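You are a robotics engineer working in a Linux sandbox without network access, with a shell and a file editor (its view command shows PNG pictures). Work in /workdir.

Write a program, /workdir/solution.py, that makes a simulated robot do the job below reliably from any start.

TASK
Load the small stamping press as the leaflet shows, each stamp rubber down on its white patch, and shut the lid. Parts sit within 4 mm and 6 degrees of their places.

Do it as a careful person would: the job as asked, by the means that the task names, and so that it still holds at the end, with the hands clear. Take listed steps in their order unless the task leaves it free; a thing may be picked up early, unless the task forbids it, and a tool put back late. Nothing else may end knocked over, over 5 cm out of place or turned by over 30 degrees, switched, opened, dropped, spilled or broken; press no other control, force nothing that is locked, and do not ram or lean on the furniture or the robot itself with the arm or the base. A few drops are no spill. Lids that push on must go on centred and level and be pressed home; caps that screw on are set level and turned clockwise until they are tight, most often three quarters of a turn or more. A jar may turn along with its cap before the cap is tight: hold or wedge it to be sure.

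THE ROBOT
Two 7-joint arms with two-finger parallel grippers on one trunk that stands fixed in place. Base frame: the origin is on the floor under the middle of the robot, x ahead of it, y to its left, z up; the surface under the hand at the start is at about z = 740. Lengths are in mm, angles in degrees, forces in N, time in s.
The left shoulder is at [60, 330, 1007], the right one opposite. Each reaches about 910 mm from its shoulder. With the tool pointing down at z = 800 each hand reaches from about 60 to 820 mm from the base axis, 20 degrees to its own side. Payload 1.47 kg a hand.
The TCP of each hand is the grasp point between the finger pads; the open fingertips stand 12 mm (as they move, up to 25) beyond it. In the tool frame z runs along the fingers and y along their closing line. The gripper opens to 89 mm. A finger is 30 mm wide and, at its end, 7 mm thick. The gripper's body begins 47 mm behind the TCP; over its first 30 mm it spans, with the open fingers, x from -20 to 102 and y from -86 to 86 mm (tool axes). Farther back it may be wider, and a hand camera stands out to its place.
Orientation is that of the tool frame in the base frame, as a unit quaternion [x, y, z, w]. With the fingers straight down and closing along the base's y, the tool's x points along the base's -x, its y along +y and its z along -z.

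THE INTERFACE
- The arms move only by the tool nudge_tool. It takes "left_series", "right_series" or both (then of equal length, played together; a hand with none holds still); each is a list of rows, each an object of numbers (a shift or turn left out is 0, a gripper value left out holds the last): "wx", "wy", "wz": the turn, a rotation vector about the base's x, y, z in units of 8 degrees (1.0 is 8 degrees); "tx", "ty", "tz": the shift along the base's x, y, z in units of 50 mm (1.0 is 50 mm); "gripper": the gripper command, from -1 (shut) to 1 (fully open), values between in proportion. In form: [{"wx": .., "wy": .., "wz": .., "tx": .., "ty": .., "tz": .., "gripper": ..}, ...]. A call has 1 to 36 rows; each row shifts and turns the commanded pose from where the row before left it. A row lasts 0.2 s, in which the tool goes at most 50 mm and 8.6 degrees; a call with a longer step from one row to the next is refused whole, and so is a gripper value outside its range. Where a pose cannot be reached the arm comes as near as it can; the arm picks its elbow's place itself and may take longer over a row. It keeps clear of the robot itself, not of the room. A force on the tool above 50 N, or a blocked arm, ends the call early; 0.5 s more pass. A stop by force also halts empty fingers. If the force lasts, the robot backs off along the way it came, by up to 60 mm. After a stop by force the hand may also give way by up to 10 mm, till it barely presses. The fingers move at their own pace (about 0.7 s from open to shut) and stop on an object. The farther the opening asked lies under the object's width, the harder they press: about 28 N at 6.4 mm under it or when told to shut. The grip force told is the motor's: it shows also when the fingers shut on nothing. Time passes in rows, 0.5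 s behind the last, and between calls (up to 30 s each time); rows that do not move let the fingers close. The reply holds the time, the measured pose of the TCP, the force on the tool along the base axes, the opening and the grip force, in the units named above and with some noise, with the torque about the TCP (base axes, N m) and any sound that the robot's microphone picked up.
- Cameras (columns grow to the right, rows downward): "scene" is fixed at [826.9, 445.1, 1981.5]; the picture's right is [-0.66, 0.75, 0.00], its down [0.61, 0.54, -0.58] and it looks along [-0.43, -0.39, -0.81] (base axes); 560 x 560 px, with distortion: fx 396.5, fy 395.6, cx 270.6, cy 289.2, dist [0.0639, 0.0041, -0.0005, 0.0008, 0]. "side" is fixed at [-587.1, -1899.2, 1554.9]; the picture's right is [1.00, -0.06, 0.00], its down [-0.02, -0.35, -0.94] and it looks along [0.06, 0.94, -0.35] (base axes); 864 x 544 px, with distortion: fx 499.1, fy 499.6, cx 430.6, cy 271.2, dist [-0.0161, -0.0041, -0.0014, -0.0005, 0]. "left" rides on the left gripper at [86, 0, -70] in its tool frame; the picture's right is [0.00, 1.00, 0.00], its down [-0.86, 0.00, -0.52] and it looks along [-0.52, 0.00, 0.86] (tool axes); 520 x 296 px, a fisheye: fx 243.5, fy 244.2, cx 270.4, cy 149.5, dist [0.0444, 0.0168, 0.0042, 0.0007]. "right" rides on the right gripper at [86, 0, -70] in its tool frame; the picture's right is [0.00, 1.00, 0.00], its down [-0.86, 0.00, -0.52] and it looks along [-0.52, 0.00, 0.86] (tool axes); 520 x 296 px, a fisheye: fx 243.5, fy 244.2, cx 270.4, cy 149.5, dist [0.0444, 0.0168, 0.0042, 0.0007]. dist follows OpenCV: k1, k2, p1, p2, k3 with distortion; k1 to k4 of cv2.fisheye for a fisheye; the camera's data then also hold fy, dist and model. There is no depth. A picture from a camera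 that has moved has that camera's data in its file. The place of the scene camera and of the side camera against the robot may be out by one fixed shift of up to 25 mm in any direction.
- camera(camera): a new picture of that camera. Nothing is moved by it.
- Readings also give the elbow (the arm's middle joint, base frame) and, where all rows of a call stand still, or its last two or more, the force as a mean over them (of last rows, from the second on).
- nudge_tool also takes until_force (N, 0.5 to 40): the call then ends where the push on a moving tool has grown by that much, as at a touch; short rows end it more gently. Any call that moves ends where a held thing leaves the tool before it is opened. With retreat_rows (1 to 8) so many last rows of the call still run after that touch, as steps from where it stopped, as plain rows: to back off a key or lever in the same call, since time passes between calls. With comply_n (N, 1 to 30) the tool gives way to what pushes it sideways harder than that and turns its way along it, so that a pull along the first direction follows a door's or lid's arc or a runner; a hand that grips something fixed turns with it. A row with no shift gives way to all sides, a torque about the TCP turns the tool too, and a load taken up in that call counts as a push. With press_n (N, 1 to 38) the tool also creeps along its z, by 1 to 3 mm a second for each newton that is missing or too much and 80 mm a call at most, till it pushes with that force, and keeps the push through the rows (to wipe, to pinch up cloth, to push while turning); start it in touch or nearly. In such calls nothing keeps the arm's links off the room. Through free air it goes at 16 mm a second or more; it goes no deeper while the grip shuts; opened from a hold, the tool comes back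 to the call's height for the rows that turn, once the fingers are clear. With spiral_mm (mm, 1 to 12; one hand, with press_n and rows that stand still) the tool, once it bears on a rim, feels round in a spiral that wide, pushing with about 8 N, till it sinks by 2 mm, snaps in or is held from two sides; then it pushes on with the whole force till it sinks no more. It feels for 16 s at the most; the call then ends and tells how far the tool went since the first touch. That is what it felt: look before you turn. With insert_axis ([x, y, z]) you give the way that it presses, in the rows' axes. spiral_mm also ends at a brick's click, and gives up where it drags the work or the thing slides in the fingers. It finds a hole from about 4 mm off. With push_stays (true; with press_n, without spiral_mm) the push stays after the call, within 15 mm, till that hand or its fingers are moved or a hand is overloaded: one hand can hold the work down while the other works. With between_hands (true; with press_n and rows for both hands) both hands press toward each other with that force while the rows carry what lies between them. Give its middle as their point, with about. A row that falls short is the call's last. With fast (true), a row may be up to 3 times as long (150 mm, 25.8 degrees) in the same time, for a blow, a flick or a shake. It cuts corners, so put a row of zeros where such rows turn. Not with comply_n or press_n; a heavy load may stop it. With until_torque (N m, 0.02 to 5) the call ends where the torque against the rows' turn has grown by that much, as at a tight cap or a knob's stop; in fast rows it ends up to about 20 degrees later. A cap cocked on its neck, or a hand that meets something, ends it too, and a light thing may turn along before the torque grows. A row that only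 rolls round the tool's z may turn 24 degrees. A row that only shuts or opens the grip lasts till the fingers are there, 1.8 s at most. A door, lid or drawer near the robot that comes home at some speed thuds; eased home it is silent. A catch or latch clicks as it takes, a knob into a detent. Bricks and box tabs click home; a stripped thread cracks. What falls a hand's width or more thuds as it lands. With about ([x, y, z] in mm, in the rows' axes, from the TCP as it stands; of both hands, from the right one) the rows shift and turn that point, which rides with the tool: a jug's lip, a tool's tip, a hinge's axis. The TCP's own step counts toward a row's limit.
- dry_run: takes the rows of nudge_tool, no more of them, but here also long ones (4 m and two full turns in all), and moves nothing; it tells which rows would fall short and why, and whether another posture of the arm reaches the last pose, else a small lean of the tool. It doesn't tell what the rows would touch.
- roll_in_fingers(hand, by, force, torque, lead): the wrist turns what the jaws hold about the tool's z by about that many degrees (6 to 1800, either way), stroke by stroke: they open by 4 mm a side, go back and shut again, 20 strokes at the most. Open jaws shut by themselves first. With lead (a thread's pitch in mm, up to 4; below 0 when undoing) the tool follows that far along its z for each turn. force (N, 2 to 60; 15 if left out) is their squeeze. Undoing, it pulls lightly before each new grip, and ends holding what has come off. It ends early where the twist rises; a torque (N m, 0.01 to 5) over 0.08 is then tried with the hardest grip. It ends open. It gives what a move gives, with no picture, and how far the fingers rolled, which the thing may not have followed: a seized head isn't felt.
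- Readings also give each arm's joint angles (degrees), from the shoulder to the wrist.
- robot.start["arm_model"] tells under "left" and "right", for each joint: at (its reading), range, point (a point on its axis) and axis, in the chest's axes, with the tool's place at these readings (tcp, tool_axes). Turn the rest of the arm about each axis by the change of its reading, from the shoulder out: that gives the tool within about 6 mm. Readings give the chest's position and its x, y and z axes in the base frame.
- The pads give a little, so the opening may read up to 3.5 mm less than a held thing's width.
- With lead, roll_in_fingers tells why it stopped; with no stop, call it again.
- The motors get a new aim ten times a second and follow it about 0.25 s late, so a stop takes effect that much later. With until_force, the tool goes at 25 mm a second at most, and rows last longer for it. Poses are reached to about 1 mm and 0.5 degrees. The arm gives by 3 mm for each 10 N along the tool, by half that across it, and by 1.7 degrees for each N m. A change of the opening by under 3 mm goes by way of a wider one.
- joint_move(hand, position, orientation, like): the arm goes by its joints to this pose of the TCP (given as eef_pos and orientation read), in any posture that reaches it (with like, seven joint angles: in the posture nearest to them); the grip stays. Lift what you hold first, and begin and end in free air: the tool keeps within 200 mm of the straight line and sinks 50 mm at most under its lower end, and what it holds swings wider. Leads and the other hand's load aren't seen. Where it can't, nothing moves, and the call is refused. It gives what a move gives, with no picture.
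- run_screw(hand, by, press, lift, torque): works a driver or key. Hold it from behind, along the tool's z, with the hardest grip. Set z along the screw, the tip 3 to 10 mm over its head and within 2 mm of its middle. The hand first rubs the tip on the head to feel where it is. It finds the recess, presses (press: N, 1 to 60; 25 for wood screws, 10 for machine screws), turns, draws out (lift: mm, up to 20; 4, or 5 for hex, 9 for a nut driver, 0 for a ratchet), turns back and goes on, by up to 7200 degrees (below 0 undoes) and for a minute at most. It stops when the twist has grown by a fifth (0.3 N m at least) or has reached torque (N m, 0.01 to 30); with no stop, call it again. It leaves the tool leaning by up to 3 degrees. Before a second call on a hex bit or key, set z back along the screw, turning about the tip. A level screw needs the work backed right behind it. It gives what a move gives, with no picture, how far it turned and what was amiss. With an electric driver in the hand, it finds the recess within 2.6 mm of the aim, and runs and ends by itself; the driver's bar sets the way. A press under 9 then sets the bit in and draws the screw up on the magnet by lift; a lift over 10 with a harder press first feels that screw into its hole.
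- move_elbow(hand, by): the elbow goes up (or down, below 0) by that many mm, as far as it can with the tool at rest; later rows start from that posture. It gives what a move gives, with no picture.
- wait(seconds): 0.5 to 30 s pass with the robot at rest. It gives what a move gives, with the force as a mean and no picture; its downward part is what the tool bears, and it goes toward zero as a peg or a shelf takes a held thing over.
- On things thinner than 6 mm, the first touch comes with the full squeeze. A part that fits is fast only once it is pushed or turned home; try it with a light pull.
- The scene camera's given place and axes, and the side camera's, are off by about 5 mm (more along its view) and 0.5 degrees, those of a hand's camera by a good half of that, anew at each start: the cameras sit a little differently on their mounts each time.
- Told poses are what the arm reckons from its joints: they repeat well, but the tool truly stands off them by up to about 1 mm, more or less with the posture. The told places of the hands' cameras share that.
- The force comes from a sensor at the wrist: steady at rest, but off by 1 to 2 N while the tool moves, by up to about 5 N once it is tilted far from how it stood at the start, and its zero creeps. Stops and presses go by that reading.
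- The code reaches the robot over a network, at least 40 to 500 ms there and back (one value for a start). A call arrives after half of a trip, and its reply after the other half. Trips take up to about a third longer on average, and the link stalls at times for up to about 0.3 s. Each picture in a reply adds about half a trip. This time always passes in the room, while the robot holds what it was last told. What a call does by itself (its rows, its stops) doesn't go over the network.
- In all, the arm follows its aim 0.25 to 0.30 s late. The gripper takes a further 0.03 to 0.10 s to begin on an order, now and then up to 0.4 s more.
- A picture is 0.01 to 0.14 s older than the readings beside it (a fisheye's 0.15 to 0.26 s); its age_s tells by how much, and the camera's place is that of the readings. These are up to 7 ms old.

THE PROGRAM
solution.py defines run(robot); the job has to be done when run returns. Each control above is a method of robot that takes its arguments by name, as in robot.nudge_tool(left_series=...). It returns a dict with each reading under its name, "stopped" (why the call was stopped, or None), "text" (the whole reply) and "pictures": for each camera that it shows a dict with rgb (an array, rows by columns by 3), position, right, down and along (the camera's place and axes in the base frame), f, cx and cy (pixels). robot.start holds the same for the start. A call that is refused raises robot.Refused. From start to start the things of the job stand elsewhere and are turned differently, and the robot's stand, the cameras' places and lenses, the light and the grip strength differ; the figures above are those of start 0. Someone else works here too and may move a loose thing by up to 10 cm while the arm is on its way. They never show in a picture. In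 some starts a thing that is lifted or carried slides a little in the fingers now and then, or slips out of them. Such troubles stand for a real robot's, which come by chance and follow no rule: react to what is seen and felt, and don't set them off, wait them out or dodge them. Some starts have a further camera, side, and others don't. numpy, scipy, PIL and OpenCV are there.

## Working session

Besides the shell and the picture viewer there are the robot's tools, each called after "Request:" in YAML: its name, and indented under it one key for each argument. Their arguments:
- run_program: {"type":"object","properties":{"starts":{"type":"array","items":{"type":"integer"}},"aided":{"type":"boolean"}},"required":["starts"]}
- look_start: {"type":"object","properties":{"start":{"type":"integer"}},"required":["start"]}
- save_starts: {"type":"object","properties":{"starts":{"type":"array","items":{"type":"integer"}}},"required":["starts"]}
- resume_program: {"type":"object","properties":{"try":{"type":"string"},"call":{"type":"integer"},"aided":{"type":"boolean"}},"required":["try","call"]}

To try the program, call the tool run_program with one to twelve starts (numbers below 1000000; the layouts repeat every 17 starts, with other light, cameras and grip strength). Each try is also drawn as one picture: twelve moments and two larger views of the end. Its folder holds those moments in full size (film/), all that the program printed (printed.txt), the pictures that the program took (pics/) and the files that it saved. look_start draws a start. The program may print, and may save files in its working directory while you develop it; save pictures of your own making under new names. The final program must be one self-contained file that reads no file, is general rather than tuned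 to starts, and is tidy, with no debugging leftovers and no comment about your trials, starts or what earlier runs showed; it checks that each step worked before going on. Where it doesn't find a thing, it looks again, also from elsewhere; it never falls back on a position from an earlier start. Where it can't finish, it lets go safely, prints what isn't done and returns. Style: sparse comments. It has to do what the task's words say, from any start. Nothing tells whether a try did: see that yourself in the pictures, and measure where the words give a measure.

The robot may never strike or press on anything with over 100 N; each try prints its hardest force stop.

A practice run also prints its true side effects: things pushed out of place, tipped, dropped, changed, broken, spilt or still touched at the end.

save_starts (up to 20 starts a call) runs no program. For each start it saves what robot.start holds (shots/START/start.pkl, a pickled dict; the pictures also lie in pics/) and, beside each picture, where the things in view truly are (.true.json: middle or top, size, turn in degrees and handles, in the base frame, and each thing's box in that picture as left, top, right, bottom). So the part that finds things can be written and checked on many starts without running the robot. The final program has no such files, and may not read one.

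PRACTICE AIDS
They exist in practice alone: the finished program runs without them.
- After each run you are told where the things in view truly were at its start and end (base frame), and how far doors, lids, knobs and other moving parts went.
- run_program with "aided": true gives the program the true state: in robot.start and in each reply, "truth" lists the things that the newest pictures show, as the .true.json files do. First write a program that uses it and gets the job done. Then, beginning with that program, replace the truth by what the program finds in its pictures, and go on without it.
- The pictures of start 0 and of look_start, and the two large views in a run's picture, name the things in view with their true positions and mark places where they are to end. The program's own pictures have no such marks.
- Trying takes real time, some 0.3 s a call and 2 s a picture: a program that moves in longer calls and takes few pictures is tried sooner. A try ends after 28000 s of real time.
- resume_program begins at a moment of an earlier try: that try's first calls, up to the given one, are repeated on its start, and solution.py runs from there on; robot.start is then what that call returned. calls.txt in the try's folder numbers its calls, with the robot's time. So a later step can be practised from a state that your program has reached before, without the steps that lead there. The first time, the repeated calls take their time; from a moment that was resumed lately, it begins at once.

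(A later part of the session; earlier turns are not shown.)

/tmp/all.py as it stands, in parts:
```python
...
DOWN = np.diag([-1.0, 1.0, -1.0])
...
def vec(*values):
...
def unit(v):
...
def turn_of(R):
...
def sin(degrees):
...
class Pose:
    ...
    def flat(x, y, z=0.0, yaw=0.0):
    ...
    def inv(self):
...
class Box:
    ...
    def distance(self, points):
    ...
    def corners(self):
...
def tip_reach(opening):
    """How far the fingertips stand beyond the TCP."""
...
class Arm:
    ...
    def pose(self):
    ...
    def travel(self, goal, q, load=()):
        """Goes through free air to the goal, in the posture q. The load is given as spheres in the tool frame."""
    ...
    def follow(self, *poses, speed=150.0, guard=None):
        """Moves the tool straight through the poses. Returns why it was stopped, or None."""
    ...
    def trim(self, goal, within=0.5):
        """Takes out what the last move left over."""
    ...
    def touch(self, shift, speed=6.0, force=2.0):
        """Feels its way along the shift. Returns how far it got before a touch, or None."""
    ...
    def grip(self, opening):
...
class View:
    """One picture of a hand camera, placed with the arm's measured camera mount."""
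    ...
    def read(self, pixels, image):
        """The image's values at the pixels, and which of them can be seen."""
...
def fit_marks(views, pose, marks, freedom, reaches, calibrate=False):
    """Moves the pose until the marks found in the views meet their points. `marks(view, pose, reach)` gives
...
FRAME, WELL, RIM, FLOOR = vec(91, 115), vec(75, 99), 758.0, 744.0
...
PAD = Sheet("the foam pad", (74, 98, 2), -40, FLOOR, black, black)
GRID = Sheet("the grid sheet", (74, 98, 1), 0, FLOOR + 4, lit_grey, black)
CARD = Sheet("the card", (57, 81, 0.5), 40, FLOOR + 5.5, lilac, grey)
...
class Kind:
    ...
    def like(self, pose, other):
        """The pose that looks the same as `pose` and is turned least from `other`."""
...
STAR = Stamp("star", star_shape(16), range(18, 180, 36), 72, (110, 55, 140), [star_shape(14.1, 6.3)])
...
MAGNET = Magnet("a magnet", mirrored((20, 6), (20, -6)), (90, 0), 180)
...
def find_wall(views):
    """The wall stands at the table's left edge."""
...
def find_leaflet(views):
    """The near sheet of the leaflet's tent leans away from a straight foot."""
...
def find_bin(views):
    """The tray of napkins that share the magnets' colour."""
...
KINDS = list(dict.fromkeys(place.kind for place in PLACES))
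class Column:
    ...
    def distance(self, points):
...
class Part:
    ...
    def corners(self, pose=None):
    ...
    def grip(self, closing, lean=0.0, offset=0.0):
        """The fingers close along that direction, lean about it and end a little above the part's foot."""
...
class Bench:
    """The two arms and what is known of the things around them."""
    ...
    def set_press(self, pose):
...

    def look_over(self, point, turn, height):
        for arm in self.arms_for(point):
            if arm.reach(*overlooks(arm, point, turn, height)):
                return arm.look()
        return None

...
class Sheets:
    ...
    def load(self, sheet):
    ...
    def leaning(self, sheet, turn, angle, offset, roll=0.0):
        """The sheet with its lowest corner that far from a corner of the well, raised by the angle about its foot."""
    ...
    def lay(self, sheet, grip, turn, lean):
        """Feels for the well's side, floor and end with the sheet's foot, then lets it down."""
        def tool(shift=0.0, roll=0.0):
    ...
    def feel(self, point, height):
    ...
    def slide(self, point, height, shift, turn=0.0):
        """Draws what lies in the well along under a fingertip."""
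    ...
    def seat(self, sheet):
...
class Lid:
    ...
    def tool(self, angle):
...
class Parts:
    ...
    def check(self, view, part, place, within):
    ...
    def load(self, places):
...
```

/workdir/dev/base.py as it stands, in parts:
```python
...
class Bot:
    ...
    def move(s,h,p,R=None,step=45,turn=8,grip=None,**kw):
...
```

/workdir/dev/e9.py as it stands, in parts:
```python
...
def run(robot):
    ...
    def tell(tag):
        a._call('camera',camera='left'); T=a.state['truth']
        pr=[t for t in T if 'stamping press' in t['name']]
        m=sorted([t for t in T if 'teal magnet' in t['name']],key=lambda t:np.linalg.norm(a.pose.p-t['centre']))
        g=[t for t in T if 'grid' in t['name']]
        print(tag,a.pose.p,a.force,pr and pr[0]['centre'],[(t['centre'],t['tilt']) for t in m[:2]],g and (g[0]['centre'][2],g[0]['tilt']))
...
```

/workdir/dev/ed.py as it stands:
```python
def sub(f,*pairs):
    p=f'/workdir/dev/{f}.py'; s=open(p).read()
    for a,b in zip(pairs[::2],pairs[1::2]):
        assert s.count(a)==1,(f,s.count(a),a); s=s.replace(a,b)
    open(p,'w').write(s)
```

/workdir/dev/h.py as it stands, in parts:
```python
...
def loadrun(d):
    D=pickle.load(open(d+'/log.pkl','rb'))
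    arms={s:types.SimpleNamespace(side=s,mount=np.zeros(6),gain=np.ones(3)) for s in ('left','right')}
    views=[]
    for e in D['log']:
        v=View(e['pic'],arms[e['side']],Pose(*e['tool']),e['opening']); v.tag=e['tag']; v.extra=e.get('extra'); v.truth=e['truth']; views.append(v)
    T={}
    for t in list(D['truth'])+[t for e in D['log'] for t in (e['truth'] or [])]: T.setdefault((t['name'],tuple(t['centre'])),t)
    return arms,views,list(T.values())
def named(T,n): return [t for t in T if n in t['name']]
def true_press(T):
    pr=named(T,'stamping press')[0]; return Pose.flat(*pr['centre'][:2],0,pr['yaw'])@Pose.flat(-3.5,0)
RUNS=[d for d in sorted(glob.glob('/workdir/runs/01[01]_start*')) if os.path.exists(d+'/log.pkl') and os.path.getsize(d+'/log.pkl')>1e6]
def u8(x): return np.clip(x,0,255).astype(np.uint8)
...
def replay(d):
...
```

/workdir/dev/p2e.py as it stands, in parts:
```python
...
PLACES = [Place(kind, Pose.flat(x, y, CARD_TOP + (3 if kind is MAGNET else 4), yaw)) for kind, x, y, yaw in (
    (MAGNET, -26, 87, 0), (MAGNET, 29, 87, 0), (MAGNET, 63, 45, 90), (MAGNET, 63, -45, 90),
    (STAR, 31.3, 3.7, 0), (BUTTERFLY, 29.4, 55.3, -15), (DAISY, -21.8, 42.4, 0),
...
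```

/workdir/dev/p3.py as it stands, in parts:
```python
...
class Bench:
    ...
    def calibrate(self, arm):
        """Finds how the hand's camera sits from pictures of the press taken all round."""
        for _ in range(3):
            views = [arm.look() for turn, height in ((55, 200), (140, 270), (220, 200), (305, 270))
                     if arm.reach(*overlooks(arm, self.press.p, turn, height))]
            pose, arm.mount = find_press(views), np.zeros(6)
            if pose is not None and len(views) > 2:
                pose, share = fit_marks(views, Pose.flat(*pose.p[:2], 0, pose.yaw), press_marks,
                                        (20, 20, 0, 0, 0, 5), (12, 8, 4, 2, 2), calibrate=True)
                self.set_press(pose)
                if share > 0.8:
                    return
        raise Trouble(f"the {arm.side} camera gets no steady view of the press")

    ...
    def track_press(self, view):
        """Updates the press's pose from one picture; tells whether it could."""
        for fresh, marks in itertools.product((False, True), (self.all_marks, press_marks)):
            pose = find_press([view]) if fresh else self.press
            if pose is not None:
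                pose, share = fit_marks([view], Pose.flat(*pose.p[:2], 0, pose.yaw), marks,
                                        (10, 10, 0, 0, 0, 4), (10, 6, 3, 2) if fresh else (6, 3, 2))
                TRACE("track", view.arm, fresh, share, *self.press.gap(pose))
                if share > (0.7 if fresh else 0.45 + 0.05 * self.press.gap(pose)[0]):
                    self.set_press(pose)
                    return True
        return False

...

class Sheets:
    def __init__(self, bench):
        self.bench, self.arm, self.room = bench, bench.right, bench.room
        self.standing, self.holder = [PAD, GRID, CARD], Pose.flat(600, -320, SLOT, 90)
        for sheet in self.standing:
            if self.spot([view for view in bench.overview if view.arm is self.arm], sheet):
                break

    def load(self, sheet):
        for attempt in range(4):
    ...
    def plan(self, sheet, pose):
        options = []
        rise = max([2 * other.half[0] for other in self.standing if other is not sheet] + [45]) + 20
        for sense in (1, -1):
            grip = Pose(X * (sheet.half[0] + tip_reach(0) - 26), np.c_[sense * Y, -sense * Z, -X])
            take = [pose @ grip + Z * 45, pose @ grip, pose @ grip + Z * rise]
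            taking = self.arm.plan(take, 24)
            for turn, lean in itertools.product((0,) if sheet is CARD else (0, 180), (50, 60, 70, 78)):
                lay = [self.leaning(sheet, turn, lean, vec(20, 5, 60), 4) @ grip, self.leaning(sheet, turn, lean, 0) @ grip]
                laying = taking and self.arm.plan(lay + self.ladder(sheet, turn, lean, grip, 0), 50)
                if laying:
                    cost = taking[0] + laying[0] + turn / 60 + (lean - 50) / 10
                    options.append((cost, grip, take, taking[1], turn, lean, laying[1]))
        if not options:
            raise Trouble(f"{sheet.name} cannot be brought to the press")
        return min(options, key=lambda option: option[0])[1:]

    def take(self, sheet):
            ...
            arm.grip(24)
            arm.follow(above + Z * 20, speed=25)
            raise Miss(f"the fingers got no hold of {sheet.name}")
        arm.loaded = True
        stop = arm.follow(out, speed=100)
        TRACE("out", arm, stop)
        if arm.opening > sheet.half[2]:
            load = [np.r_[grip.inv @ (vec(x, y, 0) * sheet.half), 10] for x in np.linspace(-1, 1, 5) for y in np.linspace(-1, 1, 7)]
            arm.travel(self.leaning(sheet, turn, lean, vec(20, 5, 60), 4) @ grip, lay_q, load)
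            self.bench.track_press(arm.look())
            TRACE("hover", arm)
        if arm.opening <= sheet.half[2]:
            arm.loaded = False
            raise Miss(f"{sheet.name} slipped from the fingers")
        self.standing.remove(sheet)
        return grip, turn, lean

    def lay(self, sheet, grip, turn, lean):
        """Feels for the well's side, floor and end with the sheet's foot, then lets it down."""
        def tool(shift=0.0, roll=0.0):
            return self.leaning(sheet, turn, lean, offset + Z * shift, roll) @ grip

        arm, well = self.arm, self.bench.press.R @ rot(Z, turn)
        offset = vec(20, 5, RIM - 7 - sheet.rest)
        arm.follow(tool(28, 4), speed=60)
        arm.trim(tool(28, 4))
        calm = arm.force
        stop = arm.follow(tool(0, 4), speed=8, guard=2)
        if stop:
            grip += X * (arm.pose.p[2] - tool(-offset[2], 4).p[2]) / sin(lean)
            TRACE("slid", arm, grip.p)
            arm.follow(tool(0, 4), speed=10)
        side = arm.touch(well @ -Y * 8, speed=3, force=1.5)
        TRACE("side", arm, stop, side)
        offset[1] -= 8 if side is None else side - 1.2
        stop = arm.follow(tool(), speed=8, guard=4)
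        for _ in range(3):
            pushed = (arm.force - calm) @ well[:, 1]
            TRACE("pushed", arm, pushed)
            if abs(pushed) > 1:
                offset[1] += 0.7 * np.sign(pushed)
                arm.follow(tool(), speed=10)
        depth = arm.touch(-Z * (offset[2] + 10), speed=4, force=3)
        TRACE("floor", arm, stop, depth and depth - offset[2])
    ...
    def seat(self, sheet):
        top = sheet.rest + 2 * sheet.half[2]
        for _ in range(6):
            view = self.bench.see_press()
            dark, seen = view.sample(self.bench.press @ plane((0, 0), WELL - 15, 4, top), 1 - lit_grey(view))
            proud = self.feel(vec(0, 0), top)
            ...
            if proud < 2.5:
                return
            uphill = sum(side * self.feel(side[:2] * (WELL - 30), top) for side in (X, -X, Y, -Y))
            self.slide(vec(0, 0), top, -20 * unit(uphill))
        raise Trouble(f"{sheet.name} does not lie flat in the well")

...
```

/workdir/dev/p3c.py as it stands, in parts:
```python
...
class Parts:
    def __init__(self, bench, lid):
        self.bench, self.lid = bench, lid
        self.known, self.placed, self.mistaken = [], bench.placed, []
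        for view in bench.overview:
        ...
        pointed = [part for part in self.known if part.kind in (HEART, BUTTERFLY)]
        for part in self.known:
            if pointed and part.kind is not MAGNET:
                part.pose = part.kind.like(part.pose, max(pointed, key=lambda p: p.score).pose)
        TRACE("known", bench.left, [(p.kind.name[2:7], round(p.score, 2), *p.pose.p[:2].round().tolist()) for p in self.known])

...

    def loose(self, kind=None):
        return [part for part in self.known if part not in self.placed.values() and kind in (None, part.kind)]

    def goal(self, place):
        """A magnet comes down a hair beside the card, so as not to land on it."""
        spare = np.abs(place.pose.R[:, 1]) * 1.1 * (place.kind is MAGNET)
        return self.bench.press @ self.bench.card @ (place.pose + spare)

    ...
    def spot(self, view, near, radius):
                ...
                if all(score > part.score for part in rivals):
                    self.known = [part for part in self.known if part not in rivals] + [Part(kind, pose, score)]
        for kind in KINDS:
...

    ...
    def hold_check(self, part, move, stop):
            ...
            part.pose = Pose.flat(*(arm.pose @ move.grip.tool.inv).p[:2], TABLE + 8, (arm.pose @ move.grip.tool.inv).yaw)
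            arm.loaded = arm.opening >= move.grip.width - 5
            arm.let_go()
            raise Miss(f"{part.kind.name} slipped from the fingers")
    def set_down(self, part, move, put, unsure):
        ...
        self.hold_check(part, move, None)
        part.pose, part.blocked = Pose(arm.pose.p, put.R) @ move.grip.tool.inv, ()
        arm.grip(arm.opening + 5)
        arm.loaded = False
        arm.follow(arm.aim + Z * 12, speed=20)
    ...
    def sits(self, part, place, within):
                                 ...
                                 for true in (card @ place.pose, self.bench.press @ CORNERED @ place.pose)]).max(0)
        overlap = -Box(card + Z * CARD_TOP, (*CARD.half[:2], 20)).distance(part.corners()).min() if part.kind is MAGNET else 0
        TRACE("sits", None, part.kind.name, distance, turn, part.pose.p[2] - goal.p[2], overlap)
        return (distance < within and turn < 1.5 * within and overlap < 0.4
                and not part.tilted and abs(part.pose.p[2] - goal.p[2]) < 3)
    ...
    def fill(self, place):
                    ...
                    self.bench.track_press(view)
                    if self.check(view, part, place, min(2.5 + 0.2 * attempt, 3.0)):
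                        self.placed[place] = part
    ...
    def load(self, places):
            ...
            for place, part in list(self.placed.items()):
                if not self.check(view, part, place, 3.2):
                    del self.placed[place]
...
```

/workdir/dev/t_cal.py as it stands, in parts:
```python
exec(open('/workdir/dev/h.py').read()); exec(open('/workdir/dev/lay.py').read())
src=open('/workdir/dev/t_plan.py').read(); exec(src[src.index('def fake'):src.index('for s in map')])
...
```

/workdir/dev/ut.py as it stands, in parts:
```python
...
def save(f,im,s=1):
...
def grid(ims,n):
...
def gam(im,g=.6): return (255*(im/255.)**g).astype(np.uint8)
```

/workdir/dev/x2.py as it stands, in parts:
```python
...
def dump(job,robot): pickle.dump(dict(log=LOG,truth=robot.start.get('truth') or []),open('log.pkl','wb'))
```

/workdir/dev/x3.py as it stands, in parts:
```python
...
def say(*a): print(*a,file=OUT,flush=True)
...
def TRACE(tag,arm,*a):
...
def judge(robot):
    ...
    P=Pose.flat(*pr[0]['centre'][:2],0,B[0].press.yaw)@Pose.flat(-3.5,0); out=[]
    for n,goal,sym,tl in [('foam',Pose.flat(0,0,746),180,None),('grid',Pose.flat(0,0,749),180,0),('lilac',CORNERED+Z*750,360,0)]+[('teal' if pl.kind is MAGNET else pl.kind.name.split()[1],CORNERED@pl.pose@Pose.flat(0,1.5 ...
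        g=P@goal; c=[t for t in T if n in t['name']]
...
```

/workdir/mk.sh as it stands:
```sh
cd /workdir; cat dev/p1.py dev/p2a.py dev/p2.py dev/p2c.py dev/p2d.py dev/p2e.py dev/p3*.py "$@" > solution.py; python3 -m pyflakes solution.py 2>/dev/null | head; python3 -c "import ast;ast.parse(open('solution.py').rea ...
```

```bash
cd /workdir; cat > dev/t_hover.py <<'E'
exec(open('/workdir/dev/h.py').read())
data=[]
for d in sorted(glob.glob('/workdir/runs/02[0-8]_start*')):
    if not os.path.exists(d+'/log.pkl'): continue
    try: arms,views,T=replay(d)
    except Exception as e: print(d,e); continue
    for v in views:
        if v.tag=='shift' and v.card is not None and v.truth and (abs(v.opening-12)<.6 or abs(v.opening-40)<.3):
            m=sorted(named(v.truth,'teal magnet'),key=lambda t:np.linalg.norm(v.tool.p-t['centre'])); c=named(v.truth,'lilac')
            if m and c and np.linalg.norm(v.tool.p-m[0]['centre'])<35: data.append((d[-11:],v,m[0],c[0]))
print(len(data))
pickle.dump([(d,dict(rgb=u8(v.rgb),t=v.t,told=(v.told.p,v.told.R),tool=(v.tool.p,v.tool.R),opening=v.opening,focal=v.focal,centre=v.centre,dist=v.dist,mount=v.extra[0],gain=v.extra[1],side=v.arm.side,press=(v.press.p,v.press.R),card=(v.card.p,v.card.R),truth=v.truth),m,c) for d,v,m,c in data],open('/tmp/hover.pkl','wb'))
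save('v/a.png',grid([gam(u8(v.rgb),.8) for d,v,m,c in data[::max(1,len(data)//9)][:9]],3))
E
python3 dev/t_hover.py
```

```text
49
```

View /workdir/v/a.png

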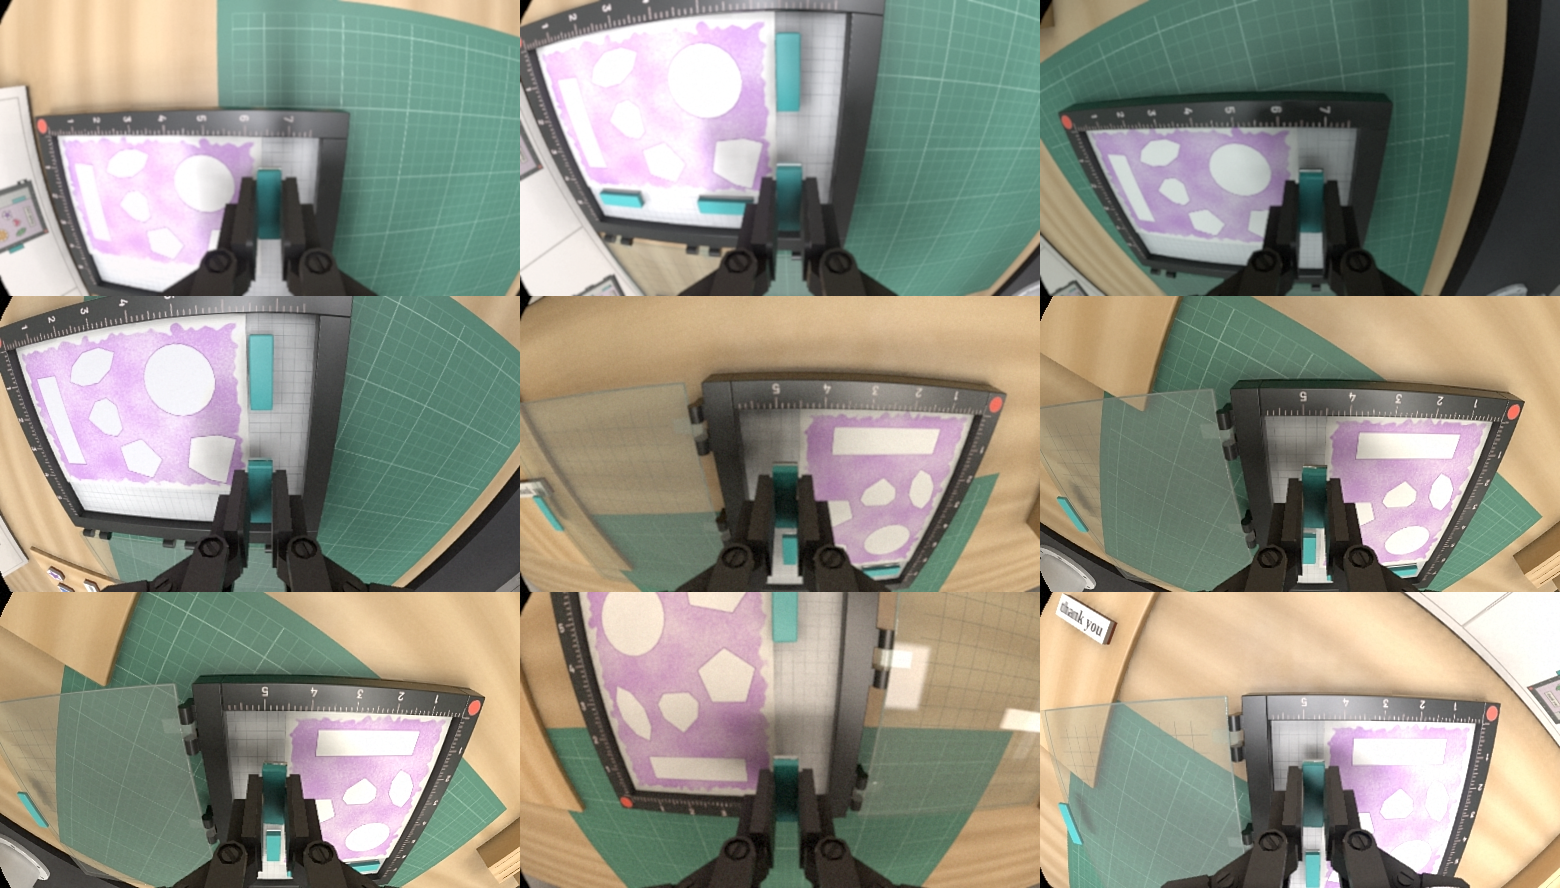

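```bash
cd /workdir; cat > dev/t_hover2.py <<'E'
exec(open('/workdir/dev/h.py').read())
D=pickle.load(open('/tmp/hover.pkl','rb')); rows=[]
for d,e,m,c in D:
    if e['opening']>20: continue
    v=View.__new__(View); v.rgb=e['rgb'].astype(np.float32); v.arm=types.SimpleNamespace(side=e['side'],mount=e['mount'],gain=e['gain']); v.tool=Pose(*e['tool']); v.told=Pose(*e['told']); v.opening=e['opening']; v.focal,v.centre,v.dist=e['focal'],e['centre'],e['dist']
    b=Bench.__new__(Bench); b.press,b.card,b.placed=Pose(*e['press']),Pose(*e['card']),{}
    card=b.press@b.card; y=v.tool.R[:,1]*(1,1,0); s=np.sign(y@(v.tool.p-card.p)); y=unit(y)*s   # outward
    true=y@(np.array(m['centre'])-c['centre'])
    out=[]
    def gap(card): return y@(v.tool@vec(0,0,24)-card.p)-true
    for free in ((10,10,0,0,0,4),(10,10,2,0,0,4),(10,10,2,.4,.4,4)):
        p,sh=fit_marks([v],b.press,b.all_marks,free,(6,3,2)); out+=[gap(p@b.card@Pose.flat(0,0,750))]
    z=p.p[2]
    for free in ((10,10,0,0,0,4),(10,10,2,0,0,4)):
        p,sh=fit_marks([v],card,b.print_marks,free,(6,3,2)); out+=[gap(p)]
    # magnet in the picture
    mp=Pose(v.tool@vec(0,0,24),v.tool.R@DOWN); hp=v.tool.inv@vec(*m['centre'])
    mp=Pose.flat(*(v.tool@vec(hp[0],0,hp[2])),v.tool.yaw)
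    v.opening=12.5
    v.__dict__['clear']=np.ones(v.rgb.shape[:2],np.float32)
    q,sh2=fit_marks([v],mp,MAGNET.marks,(4,4,0,0,0,.01),(5,3,2))
    print(d,e['side'][0],f"{e['t']:5.0f}",np.array(out),f'z{z:.1f} {p.p[2]:.1f} sh{sh:.2f} mag {y@(q.p-mp.p):.2f} {sh2:.2f} true {y@(np.array(m["centre"])-mp.p):.2f}',e['mount'][:3])
    rows.append(out+[out[0]+y@(q.p-mp.p),out[4]+y@(q.p-mp.p)])
rows=np.array(rows); print(rows.mean(0),rows.std(0))
E
python3 dev/t_hover2.py
```

```text
022_start36 l   521 [ 0.1  -0.36 -0.25  0.19  0.11] z0.8 0.1 sh0.97 mag -0.12 0.98 true -0.65 [0.32 0.61 3.13]
022_start36 l   784 [ 0.31  0.17  0.14  0.29 -0.01] z0.4 0.5 sh0.98 mag -0.05 0.42 true 1.41 [0.32 0.61 3.13]
022_start36 l   830 [1.07 0.9  0.9  1.05 0.82] z0.4 0.5 sh1.00 mag 0.15 0.45 true 0.80 [0.32 0.61 3.13]
022_start36 l   889 [1.   0.87 0.86 1.05 1.03] z0.2 0.0 sh0.98 mag -0.23 0.73 true -1.41 [0.32 0.61 3.13]
022_start41 l   438 [1.1  0.67 0.64 1.12 0.71] z0.7 0.6 sh1.00 mag -0.19 0.38 true -0.28 [ 0.49 -0.16 -1.93]
022_start41 l   488 [ 0.01 -0.23 -0.28  0.06 -0.17] z0.5 0.3 sh1.00 mag 0.06 0.41 true 0.80 [ 0.49 -0.16 -1.93]
022_start41 l   685 [0.98 0.7  0.75 1.   0.66] z0.7 0.6 sh1.00 mag 0.11 0.65 true 0.08 [ 0.49 -0.16 -1.93]
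022_start41 r   846 [0.88 0.49 0.46 0.73 0.47] z0.6 0.5 sh1.00 mag -0.14 0.53 true -0.37 [ 1.01  2.55 -2.62]
022_start44 l   539 [0.65 0.51 0.35 0.75 0.62] z0.6 0.2 sh1.00 mag 0.24 0.68 true 0.17 [-0.53 -2.18 -0.27]
022_start44 l   964 [1.37 1.4  1.27 1.43 1.45] z0.3 -0.0 sh0.99 mag -0.19 0.76 true -0.17 [-0.53 -2.18 -0.27]
022_start44 l  1020 [0.69 0.32 0.31 0.63 0.28] z0.6 0.7 sh1.00 mag 0.10 0.33 true 0.14 [-0.53 -2.18 -0.27]
022_start44 l  1080 [ 0.86 -0.18 -0.23  0.66 -0.05] z1.7 1.2 sh1.00 mag 0.20 0.41 true 0.11 [-0.53 -2.18 -0.27]
022_start48 l   379 [-0.32  0.02 -0.06 -0.22  0.34] z-0.1 -0.7 sh1.00 mag -0.03 0.79 true -0.07 [ 3.93  0.7  -2.01]
022_start48 l   557 [-0.75 -0.45 -0.59 -0.67 -0.36] z-0.1 -0.5 sh1.00 mag -0.02 0.82 true 0.42 [ 3.93  0.7  -2.01]
022_start48 l   597 [1.36 1.07 1.05 1.31 1.11] z0.5 0.4 sh1.00 mag -0.09 0.64 true -0.25 [ 3.93  0.7  -2.01]
022_start49 l   395 [0.93 1.07 1.03 1.04 1.19] z0.3 -0.2 sh1.00 mag -0.19 0.79 true 0.54 [ 2.63 -0.47 -2.19]
022_start49 l   480 [0.66 1.13 1.02 0.78 1.18] z-0.2 -0.7 sh1.00 mag -0.21 0.88 true -0.21 [ 2.63 -0.47 -2.19]
022_start49 l   526 [0.64 0.44 0.48 0.62 0.49] z0.5 0.4 sh1.00 mag 0.26 0.44 true 0.12 [ 2.63 -0.47 -2.19]
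022_start49 r   626 [ 0.81 -0.21 -0.24  0.69 -0.16] z1.6 1.5 sh1.00 mag -0.05 0.47 true 0.56 [ 2.41 -1.06  1.91]
028_start34 l   394 [0.97 0.87 0.83 1.05 1.07] z0.5 -0.0 sh1.00 mag -0.27 0.82 true -0.53 [-1.81 -3.88 -3.08]
028_start34 l   437 [0.21 0.33 0.23 0.28 0.41] z0.2 -0.2 sh1.00 mag -0.01 0.55 true 0.04 [-1.81 -3.88 -3.08]
028_start34 l   570 [0.8  0.67 0.74 0.76 0.48] z0.2 0.5 sh1.00 mag -0.12 0.59 true -0.20 [-1.81 -3.88 -3.08]
028_start34 l   655 [1.73 1.36 1.39 1.67 1.3 ] z0.6 0.6 sh1.00 mag -0.39 0.56 true -0.49 [-1.81 -3.88 -3.08]
028_start34 l   698 [ 0.39 -0.11  0.02  0.24 -0.2 ] z0.4 0.8 sh1.00 mag 0.06 0.62 true 0.22 [-1.81 -3.88 -3.08]
028_start34 l   744 [1.34 0.55 0.58 1.21 0.7 ] z1.4 0.9 sh1.00 mag -0.28 0.65 true -0.50 [-1.81 -3.88 -3.08]
028_start34 l   811 [0.56 0.39 0.38 0.58 0.49] z0.3 0.1 sh1.00 mag -0.20 0.61 true 0.43 [-1.81 -3.88 -3.08]
028_start34 l   847 [1.45 1.26 1.7  1.22 1.01] z-0.7 0.4 sh1.00 mag -0.31 0.73 true -0.07 [-1.81 -3.88 -3.08]
028_start34 l   886 [1.55 0.65 0.46 1.38 0.88] z1.8 0.9 sh1.00 mag -0.24 0.62 true -0.67 [-1.81 -3.88 -3.08]
028_start39 r   390 [0.9  1.29 1.27 0.96 1.35] z-0.0 -0.5 sh1.00 mag -0.45 0.74 true -0.45 [ 0.7   0.2  -0.17]
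028_start39 r   441 [0.43 1.24 0.26 0.53 1.  ] z1.4 -0.7 sh1.00 mag -0.25 0.71 true 0.12 [ 0.7   0.2  -0.17]
028_start39 r   556 [0.98 1.16 0.85 1.1  1.21] z1.3 -0.2 sh1.00 mag -0.38 0.65 true 0.10 [ 0.7   0.2  -0.17]
028_start39 r   636 [ 0.67 -0.12 -0.17  0.46 -0.03] z1.5 0.8 sh1.00 mag 0.01 0.35 true -0.37 [ 0.7   0.2  -0.17]
028_start39 r   773 [1.67 1.58 1.63 1.55 1.51] z-0.0 0.1 sh1.00 mag -0.51 0.44 true -0.51 [ 0.7   0.2  -0.17]
028_start47 l   492 [1.15 1.12 1.12 1.27 1.27] z0.2 -0.0 sh0.99 mag -0.33 0.53 true 0.26 [-2.46 -0.14 -5.77]
028_start47 l   543 [1.73 1.35 1.32 1.85 1.6 ] z1.1 0.6 sh0.69 mag -0.66 0.65 true -0.14 [-2.46 -0.14 -5.77]
028_start47 r   714 [1.39 1.27 1.21 1.45 1.35] z0.3 0.2 sh1.00 mag -0.40 0.68 true -0.06 [ 1.53 -6.22  3.51]
028_start47 l   762 [0.47 0.45 0.53 0.54 0.49] z-0.0 0.1 sh0.52 mag -0.04 0.77 true -0.28 [-2.46 -0.14 -5.77]
028_start47 l   864 [1.31 1.33 1.54 1.28 1.15] z-0.6 0.3 sh0.83 mag -0.02 0.71 true -0.81 [-2.46 -0.14 -5.77]
028_start48 l   481 [ 0.11 -0.16 -0.32  0.21  0.12] z0.8 0.1 sh1.00 mag 0.00 0.88 true 0.44 [ 4.97  0.48 -2.39]
028_start48 l   519 [0.54 0.57 0.42 0.6  0.66] z0.4 -0.1 sh1.00 mag 0.09 0.74 true -0.67 [ 4.97  0.48 -2.39]
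028_start48 l   904 [1.11 0.3  0.24 0.91 0.42] z1.4 1.0 sh1.00 mag -0.27 0.82 true -0.03 [ 4.97  0.48 -2.39]
028_start50 l   494 [ 0.06 -0.1  -0.08  0.18  0.09] z0.5 0.1 sh1.00 mag 0.30 0.64 true -0.16 [-0.2  -1.    1.27]
028_start50 l   543 [1.   0.7  0.69 1.09 0.66] z0.5 0.5 sh0.99 mag -0.09 0.73 true -0.72 [-0.2  -1.    1.27]
028_start50 l   592 [1.01 0.97 1.   1.   0.82] z-0.0 0.3 sh0.99 mag 0.23 0.44 true 0.12 [-0.2  -1.    1.27]
028_start50 l   944 [1.8  1.04 1.05 1.6  1.14] z1.3 0.9 sh1.00 mag 0.22 0.41 true -0.30 [-0.2  -1.    1.27]
[0.84 0.63 0.59 0.83 0.68 0.73 0.58] [0.55 0.55 0.58 0.52 0.52 0.49 0.42]
```

```bash
cd /workdir; cat > dev/t_bias.py <<'E'
exec(open('/workdir/dev/h.py').read())
rows=[]; per=[]
for d in sorted(glob.glob('/workdir/runs/02[0-8]_start*')):
    if not os.path.exists(d+'/log.pkl'): continue
    try: arms,views,T=replay(d)
    except Exception as e: continue
    r=[]
    for v in views:
        if v.tag in('shift','fill','look_over') and v.card is not None and v.truth:
            c=named(v.truth,'lilac'); pr=named(v.truth,'stamping press')
            if not c or not pr: continue
            tc=Pose.flat(*c[0]['centre'][:2],0,c[0]['yaw']); tp=true_press(v.truth)
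            if any(np.linalg.norm(tc.p[:2]-t['centre'][:2])<80 for t in named(v.truth,'rubber stamp')) or np.linalg.norm((v.tool.p-tp.p)[:2])>150: continue
            b=Bench.__new__(Bench); b.press,b.card,b.placed=v.press,v.card,{}
            p,sh=fit_marks([v],b.press,press_marks,(10,10,2,0,0,4),(6,3,2))
            q,sh2=fit_marks([v],b.press@b.card,b.print_marks,(10,10,2,0,0,4),(6,3,2))
            if min(sh,sh2)>.8: r.append([v.tag=='look_over',*(tp.inv@p.p),*(tp.R.T@(q.p-tc.p)),*(v.tool.R.T@(q.p-tc.p))[:2],*(v.tool.R.T@(p.p-tp.p))[:2]])
    if r: r=np.array(r); print(d[-11:],len(r),r.mean(0)); rows+=list(r); per.append(r.mean(0))
rows=np.array(rows); print(np.mean(per,0),np.std(per,0)/len(per)**.5)
for k in (0,1): print(k,rows[rows[:,0]==k].mean(0),rows[rows[:,0]==k].std(0))
E
python3 dev/t_bias.py
```

```text
022_start36 14 [ 0.36 -0.81  0.88 -0.3  -0.8   0.83  0.28 -0.2   0.23 -0.88 -0.04]
022_start41 17 [ 0.53 -0.52 -0.02 -0.03 -0.13 -0.68 -0.07 -0.57 -0.19 -0.43  0.35]
022_start44 12 [ 0.33 -1.07  0.59 -0.68  0.   -0.36  0.26 -0.09 -0.33 -0.88  0.93]
022_start48 7 [ 0.29 -0.12  0.37 -0.49 -0.11  0.07 -0.42 -0.35  0.14 -0.46  0.46]
022_start49 9 [ 0.11 -1.42  1.08 -0.93 -0.85 -0.83  0.32  0.89 -0.27 -1.04  1.01]
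028_start34 21 [ 0.1  -1.04  0.44 -0.62 -0.48 -0.47  0.3  -0.17 -0.11 -1.21  0.84]
028_start39 11 [ 0.09  0.57 -1.23 -0.79  1.24 -1.09 -0.07 -1.74 -0.62 -2.04 -0.53]
028_start47 6 [ 0.17 -0.16 -0.29 -0.49  0.54 -1.24  0.22 -0.43 -1.11 -0.91  0.03]
028_start48 15 [ 0.53 -0.61  0.38 -0.14 -0.61  0.37 -0.02  0.2   0.28  0.06  0.69]
028_start50 11 [ 0.36 -1.48  1.3  -0.63 -0.66  0.01  0.26 -0.04  0.27 -1.14  1.08]
[ 0.29 -0.67  0.35 -0.51 -0.19 -0.34  0.11 -0.25 -0.17 -0.89  0.48] [0.05 0.19 0.22 0.08 0.2  0.2  0.07 0.2  0.13 0.17 0.16]
0 [ 0.   -0.84  0.47 -0.68 -0.2  -0.42  0.26 -0.28 -0.26 -1.24  0.57] [0.   1.9  2.07 1.16 0.96 0.69 0.51 0.89 0.8  1.84 1.9 ]
1 [ 1.   -0.46  0.14  0.   -0.4   0.03 -0.19 -0.18  0.21 -0.03  0.39] [0.   0.49 0.74 0.35 0.52 0.86 0.43 0.74 0.73 0.63 0.65]
```

```bash
cd /workdir; for r in 028_start48 028_start50 022_start41 022_start48; do echo == $r; grep -E "star|END|known" runs/$r/trace.txt | cut -c1-330; done
```

```text
== 028_start48
387 known [('magne', 0.96, 755.0, 312.0), ('magne', 0.94, 552.0, 287.0), ('e but', 0.93, 697.0, 298.0), ('e gre', 0.88, 629.0, 249.0), ('e hea', 0.92, 629.0, 324.0), ('magne', 0.96, 487.0, 283.0), ('e sta', 0.91, 696.0, 230.0), ('e dai', 0.9, 697.0, 360.0), ('e lea', 0.88, 629.0, 369.0)]  l o88.8
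947 inspect the star stamp [695.6 234.3 753.2] 53 [-0. -0.  1.] 1.0  l o88.8
955 refit the star stamp 1.0 1.4 0.04  l o38.4
964 held  l o28.9 |star r hand[ 0.1  1.2 21.2] y73 t180
971 hover True  l o28.9 |star r hand[-0.3  0.9 21.3] y72 t180
979 put [-0.1  0.  -1.4]  l o28.9 |star r hand[-0.3  1.1 22.1] y72 t180
985 refit the star stamp 1.0 1.5 -0.23  l o34.1
985 sits the star stamp 1.5 0.25 0.00 0 
1235 refit the star stamp 0.95 0.01 0.17  l o88.8
1235 sits the star stamp 1.5 0.08 0.00 0 
1286 swing 0.00 None [-0.2  0.6  0.8]  l o48.0 |star r [ 13.  -14.2 754. ] y36 t180 |leaf r [-53.  -33.7 754. ] y20 t180 |heart  [-18.8 -34.2 754. ] y-180 t180 |greeti [-17.  -75.3 754. ] y179 t180 |teal m [ 44.8 -62.8 753. ] y90 t0
END fo1.4 gr0.4 li1.0 te0.3 te0.6 te1.5 te1.0 st1.3 bu0.9 da1.4 gr0.9 le0.9 he0.6 lid[-0.2]
== 028_start50
440 known [('magne', 0.94, 636.0, 135.0), ('magne', 0.93, 594.0, 247.0), ('magne', 0.92, 540.0, 391.0), ('e sta', 0.93, 696.0, 184.0), ('e but', 0.95, 696.0, 249.0), ('e dai', 0.91, 696.0, 314.0), ('e lea', 0.86, 627.0, 322.0), ('e hea', 0.94, 627.0, 273.0), ('magne', 0.77, 645.0, -27.0), ('e gre', 0.79, 628.0, 194.0)]  l o88.9
974 inspect the star stamp [695.1 184.2 752.7] 54 [-0. -0.  1.] 1.0  l o88.9
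980 refit the star stamp 1.0 0.49 0.01  l o38.1
990 held  l o28.8 |star r hand[ 1.8  0.2 22.1] y-73 t179
998 hover True  l o28.8 |star r hand[ 2.3  0.9 22. ] y-72 t179
1008 put [ 0.5 -0.2 -1.1]  l o28.8 |star r hand[ 1.3  1.2 21.4] y-73 t179
1014 refit the star stamp 1.0 0.76 -0.53  l o33.7
1014 sits the star stamp 1.1 0.50 0.00 0  |star r [ 14.  -14.7 754. ] y36 t180
1064 put [ 1.2  0.1 -1. ]  l o26.0 |butter hand[ 7.4  0.5 24.5] y0 t180 |star r hand[20.3 49.4 21. ] y50 t180
1070 sits the butterfly stamp 1.7 0.78 0.00 0  |star r [ 13.3 -15.9 754. ] y36 t180
1358 refit the star stamp 1.0 0.17 0.06  l o88.4
1358 sits the star stamp 0.89 0.44 0.00 0 
END fo0.4 gr1.2 li0.7 te0.8 te1.1 te1.1 te0.3 st3.2 bu1.8 da1.0 gr0.4 le1.3 he1.4 lid[-0.2]
== 022_start41
334 known [('magne', 0.94, 524.0, 261.0), ('magne', 0.92, 452.0, 225.0), ('magne', 0.9, 454.0, 86.0), ('magne', 0.56, 309.0, 29.0), ('e gre', 0.86, 629.0, 302.0), ('magne', 0.95, 387.0, 364.0), ('e sta', 0.9, 697.0, 284.0), ('e but', 0.94, 697.0, 348.0), ('e dai', 0.93, 697.0, 413.0), ('e lea', 0.84, 629.0, 422.0), ('e hea', 0.9
896 inspect the star stamp [695.  284.5 752.8] 54 [0. 0. 1.] 1.0  l o16.8
900 refit the star stamp 1.0 0.47 -0.10  l o38.0
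912 held  l o28.8 |star r hand[-0.2 -2.9 21.4] y36 t179
916 lost stopped in row 15 (left hand): the held thing left  l o0.0 |star r [ -10.2 -169.2  744. ] y-21 t180
920 miss the star stamp slipped from the fingers 
925 inspect the star stamp None  l o0.0
931 inspect the star stamp None  l o0.0
939 inspect the star stamp None  l o0.0
956 inspect the star stamp [647.1 130.2 744.6] 42 [0. 0. 1.] 1.0  l o0.0
962 refit the star stamp 1.0 0.26 -0.02  l o38.0
971 held  l o28.8 |star r hand[ 0.1  0.8 21.1] y0 t180
977 hover True  l o28.8 |star r hand[ 1.1 -0.1 19.4] y-0 t180
986 put [ 0.4  0.5 -1.8]  l o28.8 |star r hand[ 0.4 -0.7 19.7] y-0 t180
990 refit the star stamp 1.0 0.62 0.08  l o33.5
990 sits the star stamp 0.75 0.13 0.00 0  |star r [ 14.7 -13.4 754. ] y108 t180
1261 refit the star stamp 1.0 0.08 -0.30  l o30.0
1261 sits the star stamp 0.82 -0.18 0.00 0 
END fo0.7 gr1.5 li1.5 te1.5 te3.9 te0.7 te2.0 st1.6 bu0.7 da1.3 gr2.3 le1.5 he1.5 lid[-0.2]
== 022_start48
334 known [('magne', 0.96, 754.0, 311.0), ('magne', 0.7, 573.0, 171.0), ('e sta', 0.92, 696.0, 234.0), ('e but', 0.94, 696.0, 299.0), ('e gre', 0.8, 629.0, 248.0), ('e hea', 0.93, 628.0, 323.0), ('magne', 0.96, 488.0, 283.0), ('magne', 0.93, 553.0, 286.0), ('magne', 0.51, 369.0, -22.0), ('e dai', 0.91, 696.0, 362.0), ('e lea', 0
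END fo1.4 gr1.1 li0.6 te0.6 te1.9 te1.2 te91.1 st325.6/y20 bu418.1/y179 da504.3/y-16 gr303.8/y164 le396.5/y-36/t0 he397.2/y164 lid[]
```

```bash
cd /workdir; cat > /tmp/e.py <<'E'
exec(open('/workdir/dev/ed.py').read())
sub('p3',
'''                                        (10, 10, 0, 0, 0, 4), (10, 6, 3, 2) if fresh else (6, 3, 2))''',
'''                                        (10, 10, 1.5, 0, 0, 4), (10, 6, 3, 2) if fresh else (6, 3, 2))''',
'''                    self.set_press(pose)
                    return True''','''                    view.told += -Z * pose.p[2]
                    self.set_press(pose)
                    return True''',
'''        """Updates the press's pose from one picture; tells whether it could."""''','''        """Updates the press's pose and the camera's height from one picture; tells whether it could."""''',
'''self.leaning(sheet, turn, lean, vec(20, 5, 60), 4) @ grip, self.leaning''','''self.leaning(sheet, turn, lean, ENTRY + Z * 60, ROLL) @ grip, self.leaning''',
'''arm.travel(self.leaning(sheet, turn, lean, vec(20, 5, 60), 4) @ grip, lay_q, load)''','''arm.travel(self.leaning(sheet, turn, lean, ENTRY + Z * 60, ROLL) @ grip, lay_q, load)''',
'''        offset = vec(20, 5, RIM - 7 - sheet.rest)
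        arm.follow(tool(28, 4), speed=60)
        arm.trim(tool(28, 4))
        calm = arm.force
        stop = arm.follow(tool(0, 4), speed=8, guard=2)
        if stop:
            grip += X * (arm.pose.p[2] - tool(-offset[2], 4).p[2]) / sin(lean)
            TRACE("slid", arm, grip.p)
            arm.follow(tool(0, 4), speed=10)
        side = arm.touch(well @ -Y * 8, speed=3, force=1.5)
        TRACE("side", arm, stop, side)
        offset[1] -= 8 if side is None else side - 1.2
''','''        offset = ENTRY + Z * (RIM - 7 - sheet.rest)
        arm.follow(tool(28, ROLL), speed=60)
        arm.trim(tool(28, ROLL))
        calm = arm.force
        stop = arm.follow(tool(0, ROLL), speed=8, guard=2)
        if stop:
            grip += X * (arm.pose.p[2] - tool(-offset[2], ROLL).p[2]) / sin(lean)
            TRACE("slid", arm, grip.p)
            arm.follow(tool(0, ROLL), speed=10)
        side = arm.touch(well @ -Y * 2 * ENTRY[1], speed=3, force=1.5)
        TRACE("side", arm, stop, side)
        offset[1] -= 0 if side is None else side - 1.2
''',
'''class Sheets:
''','''ENTRY, ROLL = vec(20, 14, 0), 6.0


class Sheets:
''',
'''            uphill = sum(side * self.feel(side[:2] * (WELL - 30), top) for side in (X, -X, Y, -Y))
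            self.slide(vec(0, 0), top, -20 * unit(uphill))
''','''            high = max((X, -X, Y, -Y), key=lambda side: self.feel(side[:2] * (WELL - 25), top))
            self.slide(high[:2] * (WELL - 25), top, -20 * high)
''')
sub('p3c',
'''        spare = np.abs(place.pose.R[:, 1]) * 1.1 * (place.kind is MAGNET)''','''        spare = np.abs(place.pose.R[:, 1]) * 1.4 * (place.kind is MAGNET)''',
'''        self.known, self.placed, self.mistaken = [], bench.placed, []''','''        self.known, self.placed, self.mistaken, self.last_seen = [], bench.placed, [], {}''',
'''        for part in self.known:
            if pointed and part.kind is not MAGNET:
                part.pose = part.kind.like(part.pose, max(pointed, key=lambda p: p.score).pose)
''','''        if pointed:
            self.last_seen = dict.fromkeys(KINDS, max(pointed, key=lambda p: p.score).pose)
        for part in self.known:
            part.pose = self.as_before(part.kind, part.pose)
''',
'''    def loose(self, kind=None):''','''    def as_before(self, kind, pose):
        """Of the poses that look the same, the one that keeps a stamp's top side."""
        return kind.like(pose, self.last_seen.get(kind, pose))

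    def loose(self, kind=None):''',
'''+ [Part(kind, pose, score)]''','''+ [Part(kind, self.as_before(kind, pose), score)]''',
'''            arm.loaded = arm.opening >= move.grip.width - 5
''','''            self.last_seen[part.kind], arm.loaded = part.pose, arm.opening >= move.grip.width - 5
''',
'''        part.pose, part.blocked = Pose(arm.pose.p, put.R) @ move.grip.tool.inv, ()
''','''        part.pose, part.blocked = Pose(arm.pose.p, put.R) @ move.grip.tool.inv, ()
        self.last_seen[part.kind] = part.pose
''',
'''min(2.5 + 0.2 * attempt, 3.0)''','''min(2.8 + 0.1 * attempt, 3.1)''',
'''self.check(view, part, place, 3.2)''','''self.check(view, part, place, 3.4)''',
'''and overlap < 0.4''','''and overlap < -0.3''',
'''.distance(part.corners()).min() if part.kind is MAGNET else 0''','''.distance(part.corners()).min() if part.kind is MAGNET else -9''')
sub('p2e','''(MAGNET, -26, 87, 0), (MAGNET, 29, 87, 0), (MAGNET, 63, 45, 90), (MAGNET, 63, -45, 90),''','''(MAGNET, -26, 87.5, 0), (MAGNET, 29, 87.5, 0), (MAGNET, 63.5, 45, 90), (MAGNET, 63.5, -45, 90),''')
E
python3 /tmp/e.py; grep -n "87\|63" dev/errs.py dev/x3.py; awk '$2>283 && $2<297' runs/028_start35/calls.txt
cat > dev/r0.py <<'E'
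def resumed(robot,d):
    st=pickle.load(open('/workdir/shots/0/start.pkl','rb')); st.update(robot.start); st.pop('pictures',None); robot.start=st
    b=Bench(robot); B[0]=b; log=[e for e in pickle.load(open(f'/workdir/runs/{d}/log.pkl','rb'))['log'] if e['t']<=st['t']+.1]
    V=[]
    for e in log:
        a=getattr(b,e['side']); a.mount,a.gain=e['extra']; v=View(e['pic'],a,Pose(*e['tool']),e['opening']); V.append(v)
    b.overview=V[2:7]; b.room.update(wall=find_wall(V[:2]),leaflet=find_leaflet(V[:7]),bin=find_bin(V[:7]))
    b.set_press(Pose(*log[-1]['press'])); b.card=log[-1]['card'] and Pose(*log[-1]['card'])
    return b
E
cat > dev/e9.py <<'E'
def _run(robot):
    b=resumed(robot,'028_start35'); s=Sheets(b); s.standing=[CARD]; b.room.pop(PAD,None); b.room.pop(GRID,None)
    try: s.seat(GRID)
    except Trouble as e: print(e)
E
sh mk.sh dev/x3.py dev/r0.py dev/e9.py
```

```text
dev/errs.py:2:TRUE=[(-26,87),(29,87),(63,45),(63,-45)]
169 285.2 s nudge_tool
170 288.4 s nudge_tool
171 289.4 s joint_move
172 293.0 s joint_move
173 294.1 s joint_move
174 295.3 s nudge_tool
175 296.4 s wait
176 296.4 s camera
```

```bash
cd /workdir; python3 - <<'E'
p='dev/x3.py'; s=open(p).read()
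s=s.replace("CORNERED@pl.pose@Pose.flat(0,1.53*(pl.kind is STAR),0,180)","CORNERED@(pl.pose+np.abs(pl.pose.R[:,1])*-.5*(pl.kind is MAGNET))@Pose.flat(0,1.53*(pl.kind is STAR),0,180)")
s=s.replace("pl.kind.symmetry,0 if","180 if pl.kind is MAGNET else 360,0 if")
open(p,'w').write(s)
E
sh mk.sh dev/x3.py dev/r0.py dev/e9.py
```

```text
(no output)
```

Request:
resume_program:
  try: "028_start35"
  call: 176
  aided: true

```text
start 35: the program ran to its end; ended at 326 s after 11 calls; force stops 0; side effects: none; picture: runs/030_start35/film.png
truly, at the start (base frame, mm): small stamping press middle [651.0, 10.0, 749.0], turned 151.0 degrees; daisy rubber stamp middle [745.0, 362.0, 752.0], turned 90.0 degrees; butterfly rubber stamp middle [745.0, 298.0, 752.0], turned 90.0 degrees; star rubber stamp middle [747.0, 234.0, 752.0], turned 90.0 degrees; leaf rubber stamp middle [678.0, 370.0, 752.0], turned 90.0 degrees; heart rubber stamp middle [678.0, 322.0, 752.0], turned 90.0 degrees; greeting rubber stamp middle [678.0, 248.0, 752.0], turned 90.0 degrees; teal magnet middle [695.0, 438.0, 744.0], turned -176.0 degrees; teal magnet middle [804.0, 289.0, 744.0], turned 93.0 degrees; teal magnet middle [511.0, 317.0, 744.0], turned 170.0 degrees; teal magnet middle [562.0, 440.0, 744.0], turned -29.0 degrees; lilac card panel middle [636.0, -300.0, 803.0], turned -86.0 degrees; magnetic grid sheet middle [639.0, -340.0, 820.0], turned -86.0 degrees; thick foam pad middle [641.0, -380.0, 820.0], turned 94.0 degrees; small press lid middle [486.0, 103.0, 760.0], turned to 178.0 degrees (shut 0.0, open 178.0); stamp board middle [660.0, 300.0, 744.0], turned -90.0 degrees
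truly, at the end (base frame, mm): small stamping press middle [651.0, 10.0, 749.0], turned 151.0 degrees; daisy rubber stamp middle [745.0, 362.0, 752.0], turned 90.0 degrees; butterfly rubber stamp middle [745.0, 298.0, 752.0], turned 90.0 degrees; star rubber stamp middle [747.0, 234.0, 752.0], turned 90.0 degrees; leaf rubber stamp middle [678.0, 370.0, 752.0], turned 90.0 degrees; heart rubber stamp middle [678.0, 322.0, 752.0], turned 90.0 degrees; greeting rubber stamp middle [678.0, 248.0, 752.0], turned 90.0 degrees; teal magnet middle [695.0, 438.0, 744.0], turned -176.0 degrees; teal magnet middle [804.0, 289.0, 744.0], turned 93.0 degrees; teal magnet middle [511.0, 317.0, 744.0], turned 170.0 degrees; teal magnet middle [562.0, 440.0, 744.0], turned -29.0 degrees; lilac card panel middle [636.0, -300.0, 803.0], turned -85.0 degrees; magnetic grid sheet middle [655.0, 8.0, 749.0], turned 151.0 degrees; thick foam pad middle [655.0, 7.0, 746.0], turned 151.0 degrees; small press lid middle [486.0, 103.0, 760.0], turned to 178.0 degrees (shut 0.0, open 178.0); press leaflet middle [905.0, 15.0, 873.0], turned -90.0 degrees
truly, parts that move: small press lid turns from 0 (shut) to 178 (open) degrees: 178 at the start, 178 to 178 on the way, 178 at the end
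fo1.6 gr1.0 li322.6/y124/t90 te390.3/y-58 te377.5/y19 te323.7/y-71 te258.6/y32 st230.2/y119 bu338.5/y134 da400.1/y119 gr182.4/y119 le222.3/y-81/t0 he292.9/y119 lid[178.0]
```

```bash
cd /workdir; cut -c1-200 runs/030_start35/trace.txt
```

```text
316 track False 0.98 1.4 1.2  l o88.9
326 feel [0. 0.] -1.4  l o0.0
END fo1.6 gr1.0 li322.6/y124/t90 te390.3/y-58 te377.5/y19 te323.7/y-71 te258.6/y32 st230.2/y119 bu338.5/y134 da400.1/y119 gr182.4/y119 le222.3/y-81/t0 he292.9/y119 lid[178.0]
```

```bash
cd /workdir; awk '$2>249 && $2<254' runs/028_start35/calls.txt; cat > dev/e9.py <<'E'
def _run(robot):
    global ENTRY
    b=resumed(robot,'028_start35'); s=Sheets(b); s.standing=[CARD]; b.room.pop(PAD,None); b.room.pop(GRID,None); a=b.right
    best=min(((np.linalg.norm(turn_of((s.leaning(GRID,turn,lean,vec(20,5,60),4)@g).R@a.pose.R.T)),i,g,turn,lean) for i,(sense,turn,lean) in enumerate(itertools.product((1,-1),(0,180),(50,60,70,78))) for g in [Pose(X * (GRID.half[0] + tip_reach(0) - 26), np.c_[sense * Y, -sense * Z, -X])]))
    _,_,g,turn,lean=best; say(best[0],turn,lean); a.loaded=True
    ENTRY=vec(20,-7,0); t=a.touch; n=[0]
    def touch(*x,**k):
        n[0]+=1
        return None if n[0]==1 else t(*x,**k)
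    a.touch=touch
    try: s.lay(GRID,g,turn,lean); s.seat(GRID)
    except Trouble as e: print(e)
E
sh mk.sh dev/x3.py dev/r0.py dev/e9.py
```

```text
151 249.2 s joint_move
152 250.2 s joint_move
153 251.2 s wait
154 251.3 s camera
155 252.6 s nudge_tool
156 253.4 s nudge_tool
```

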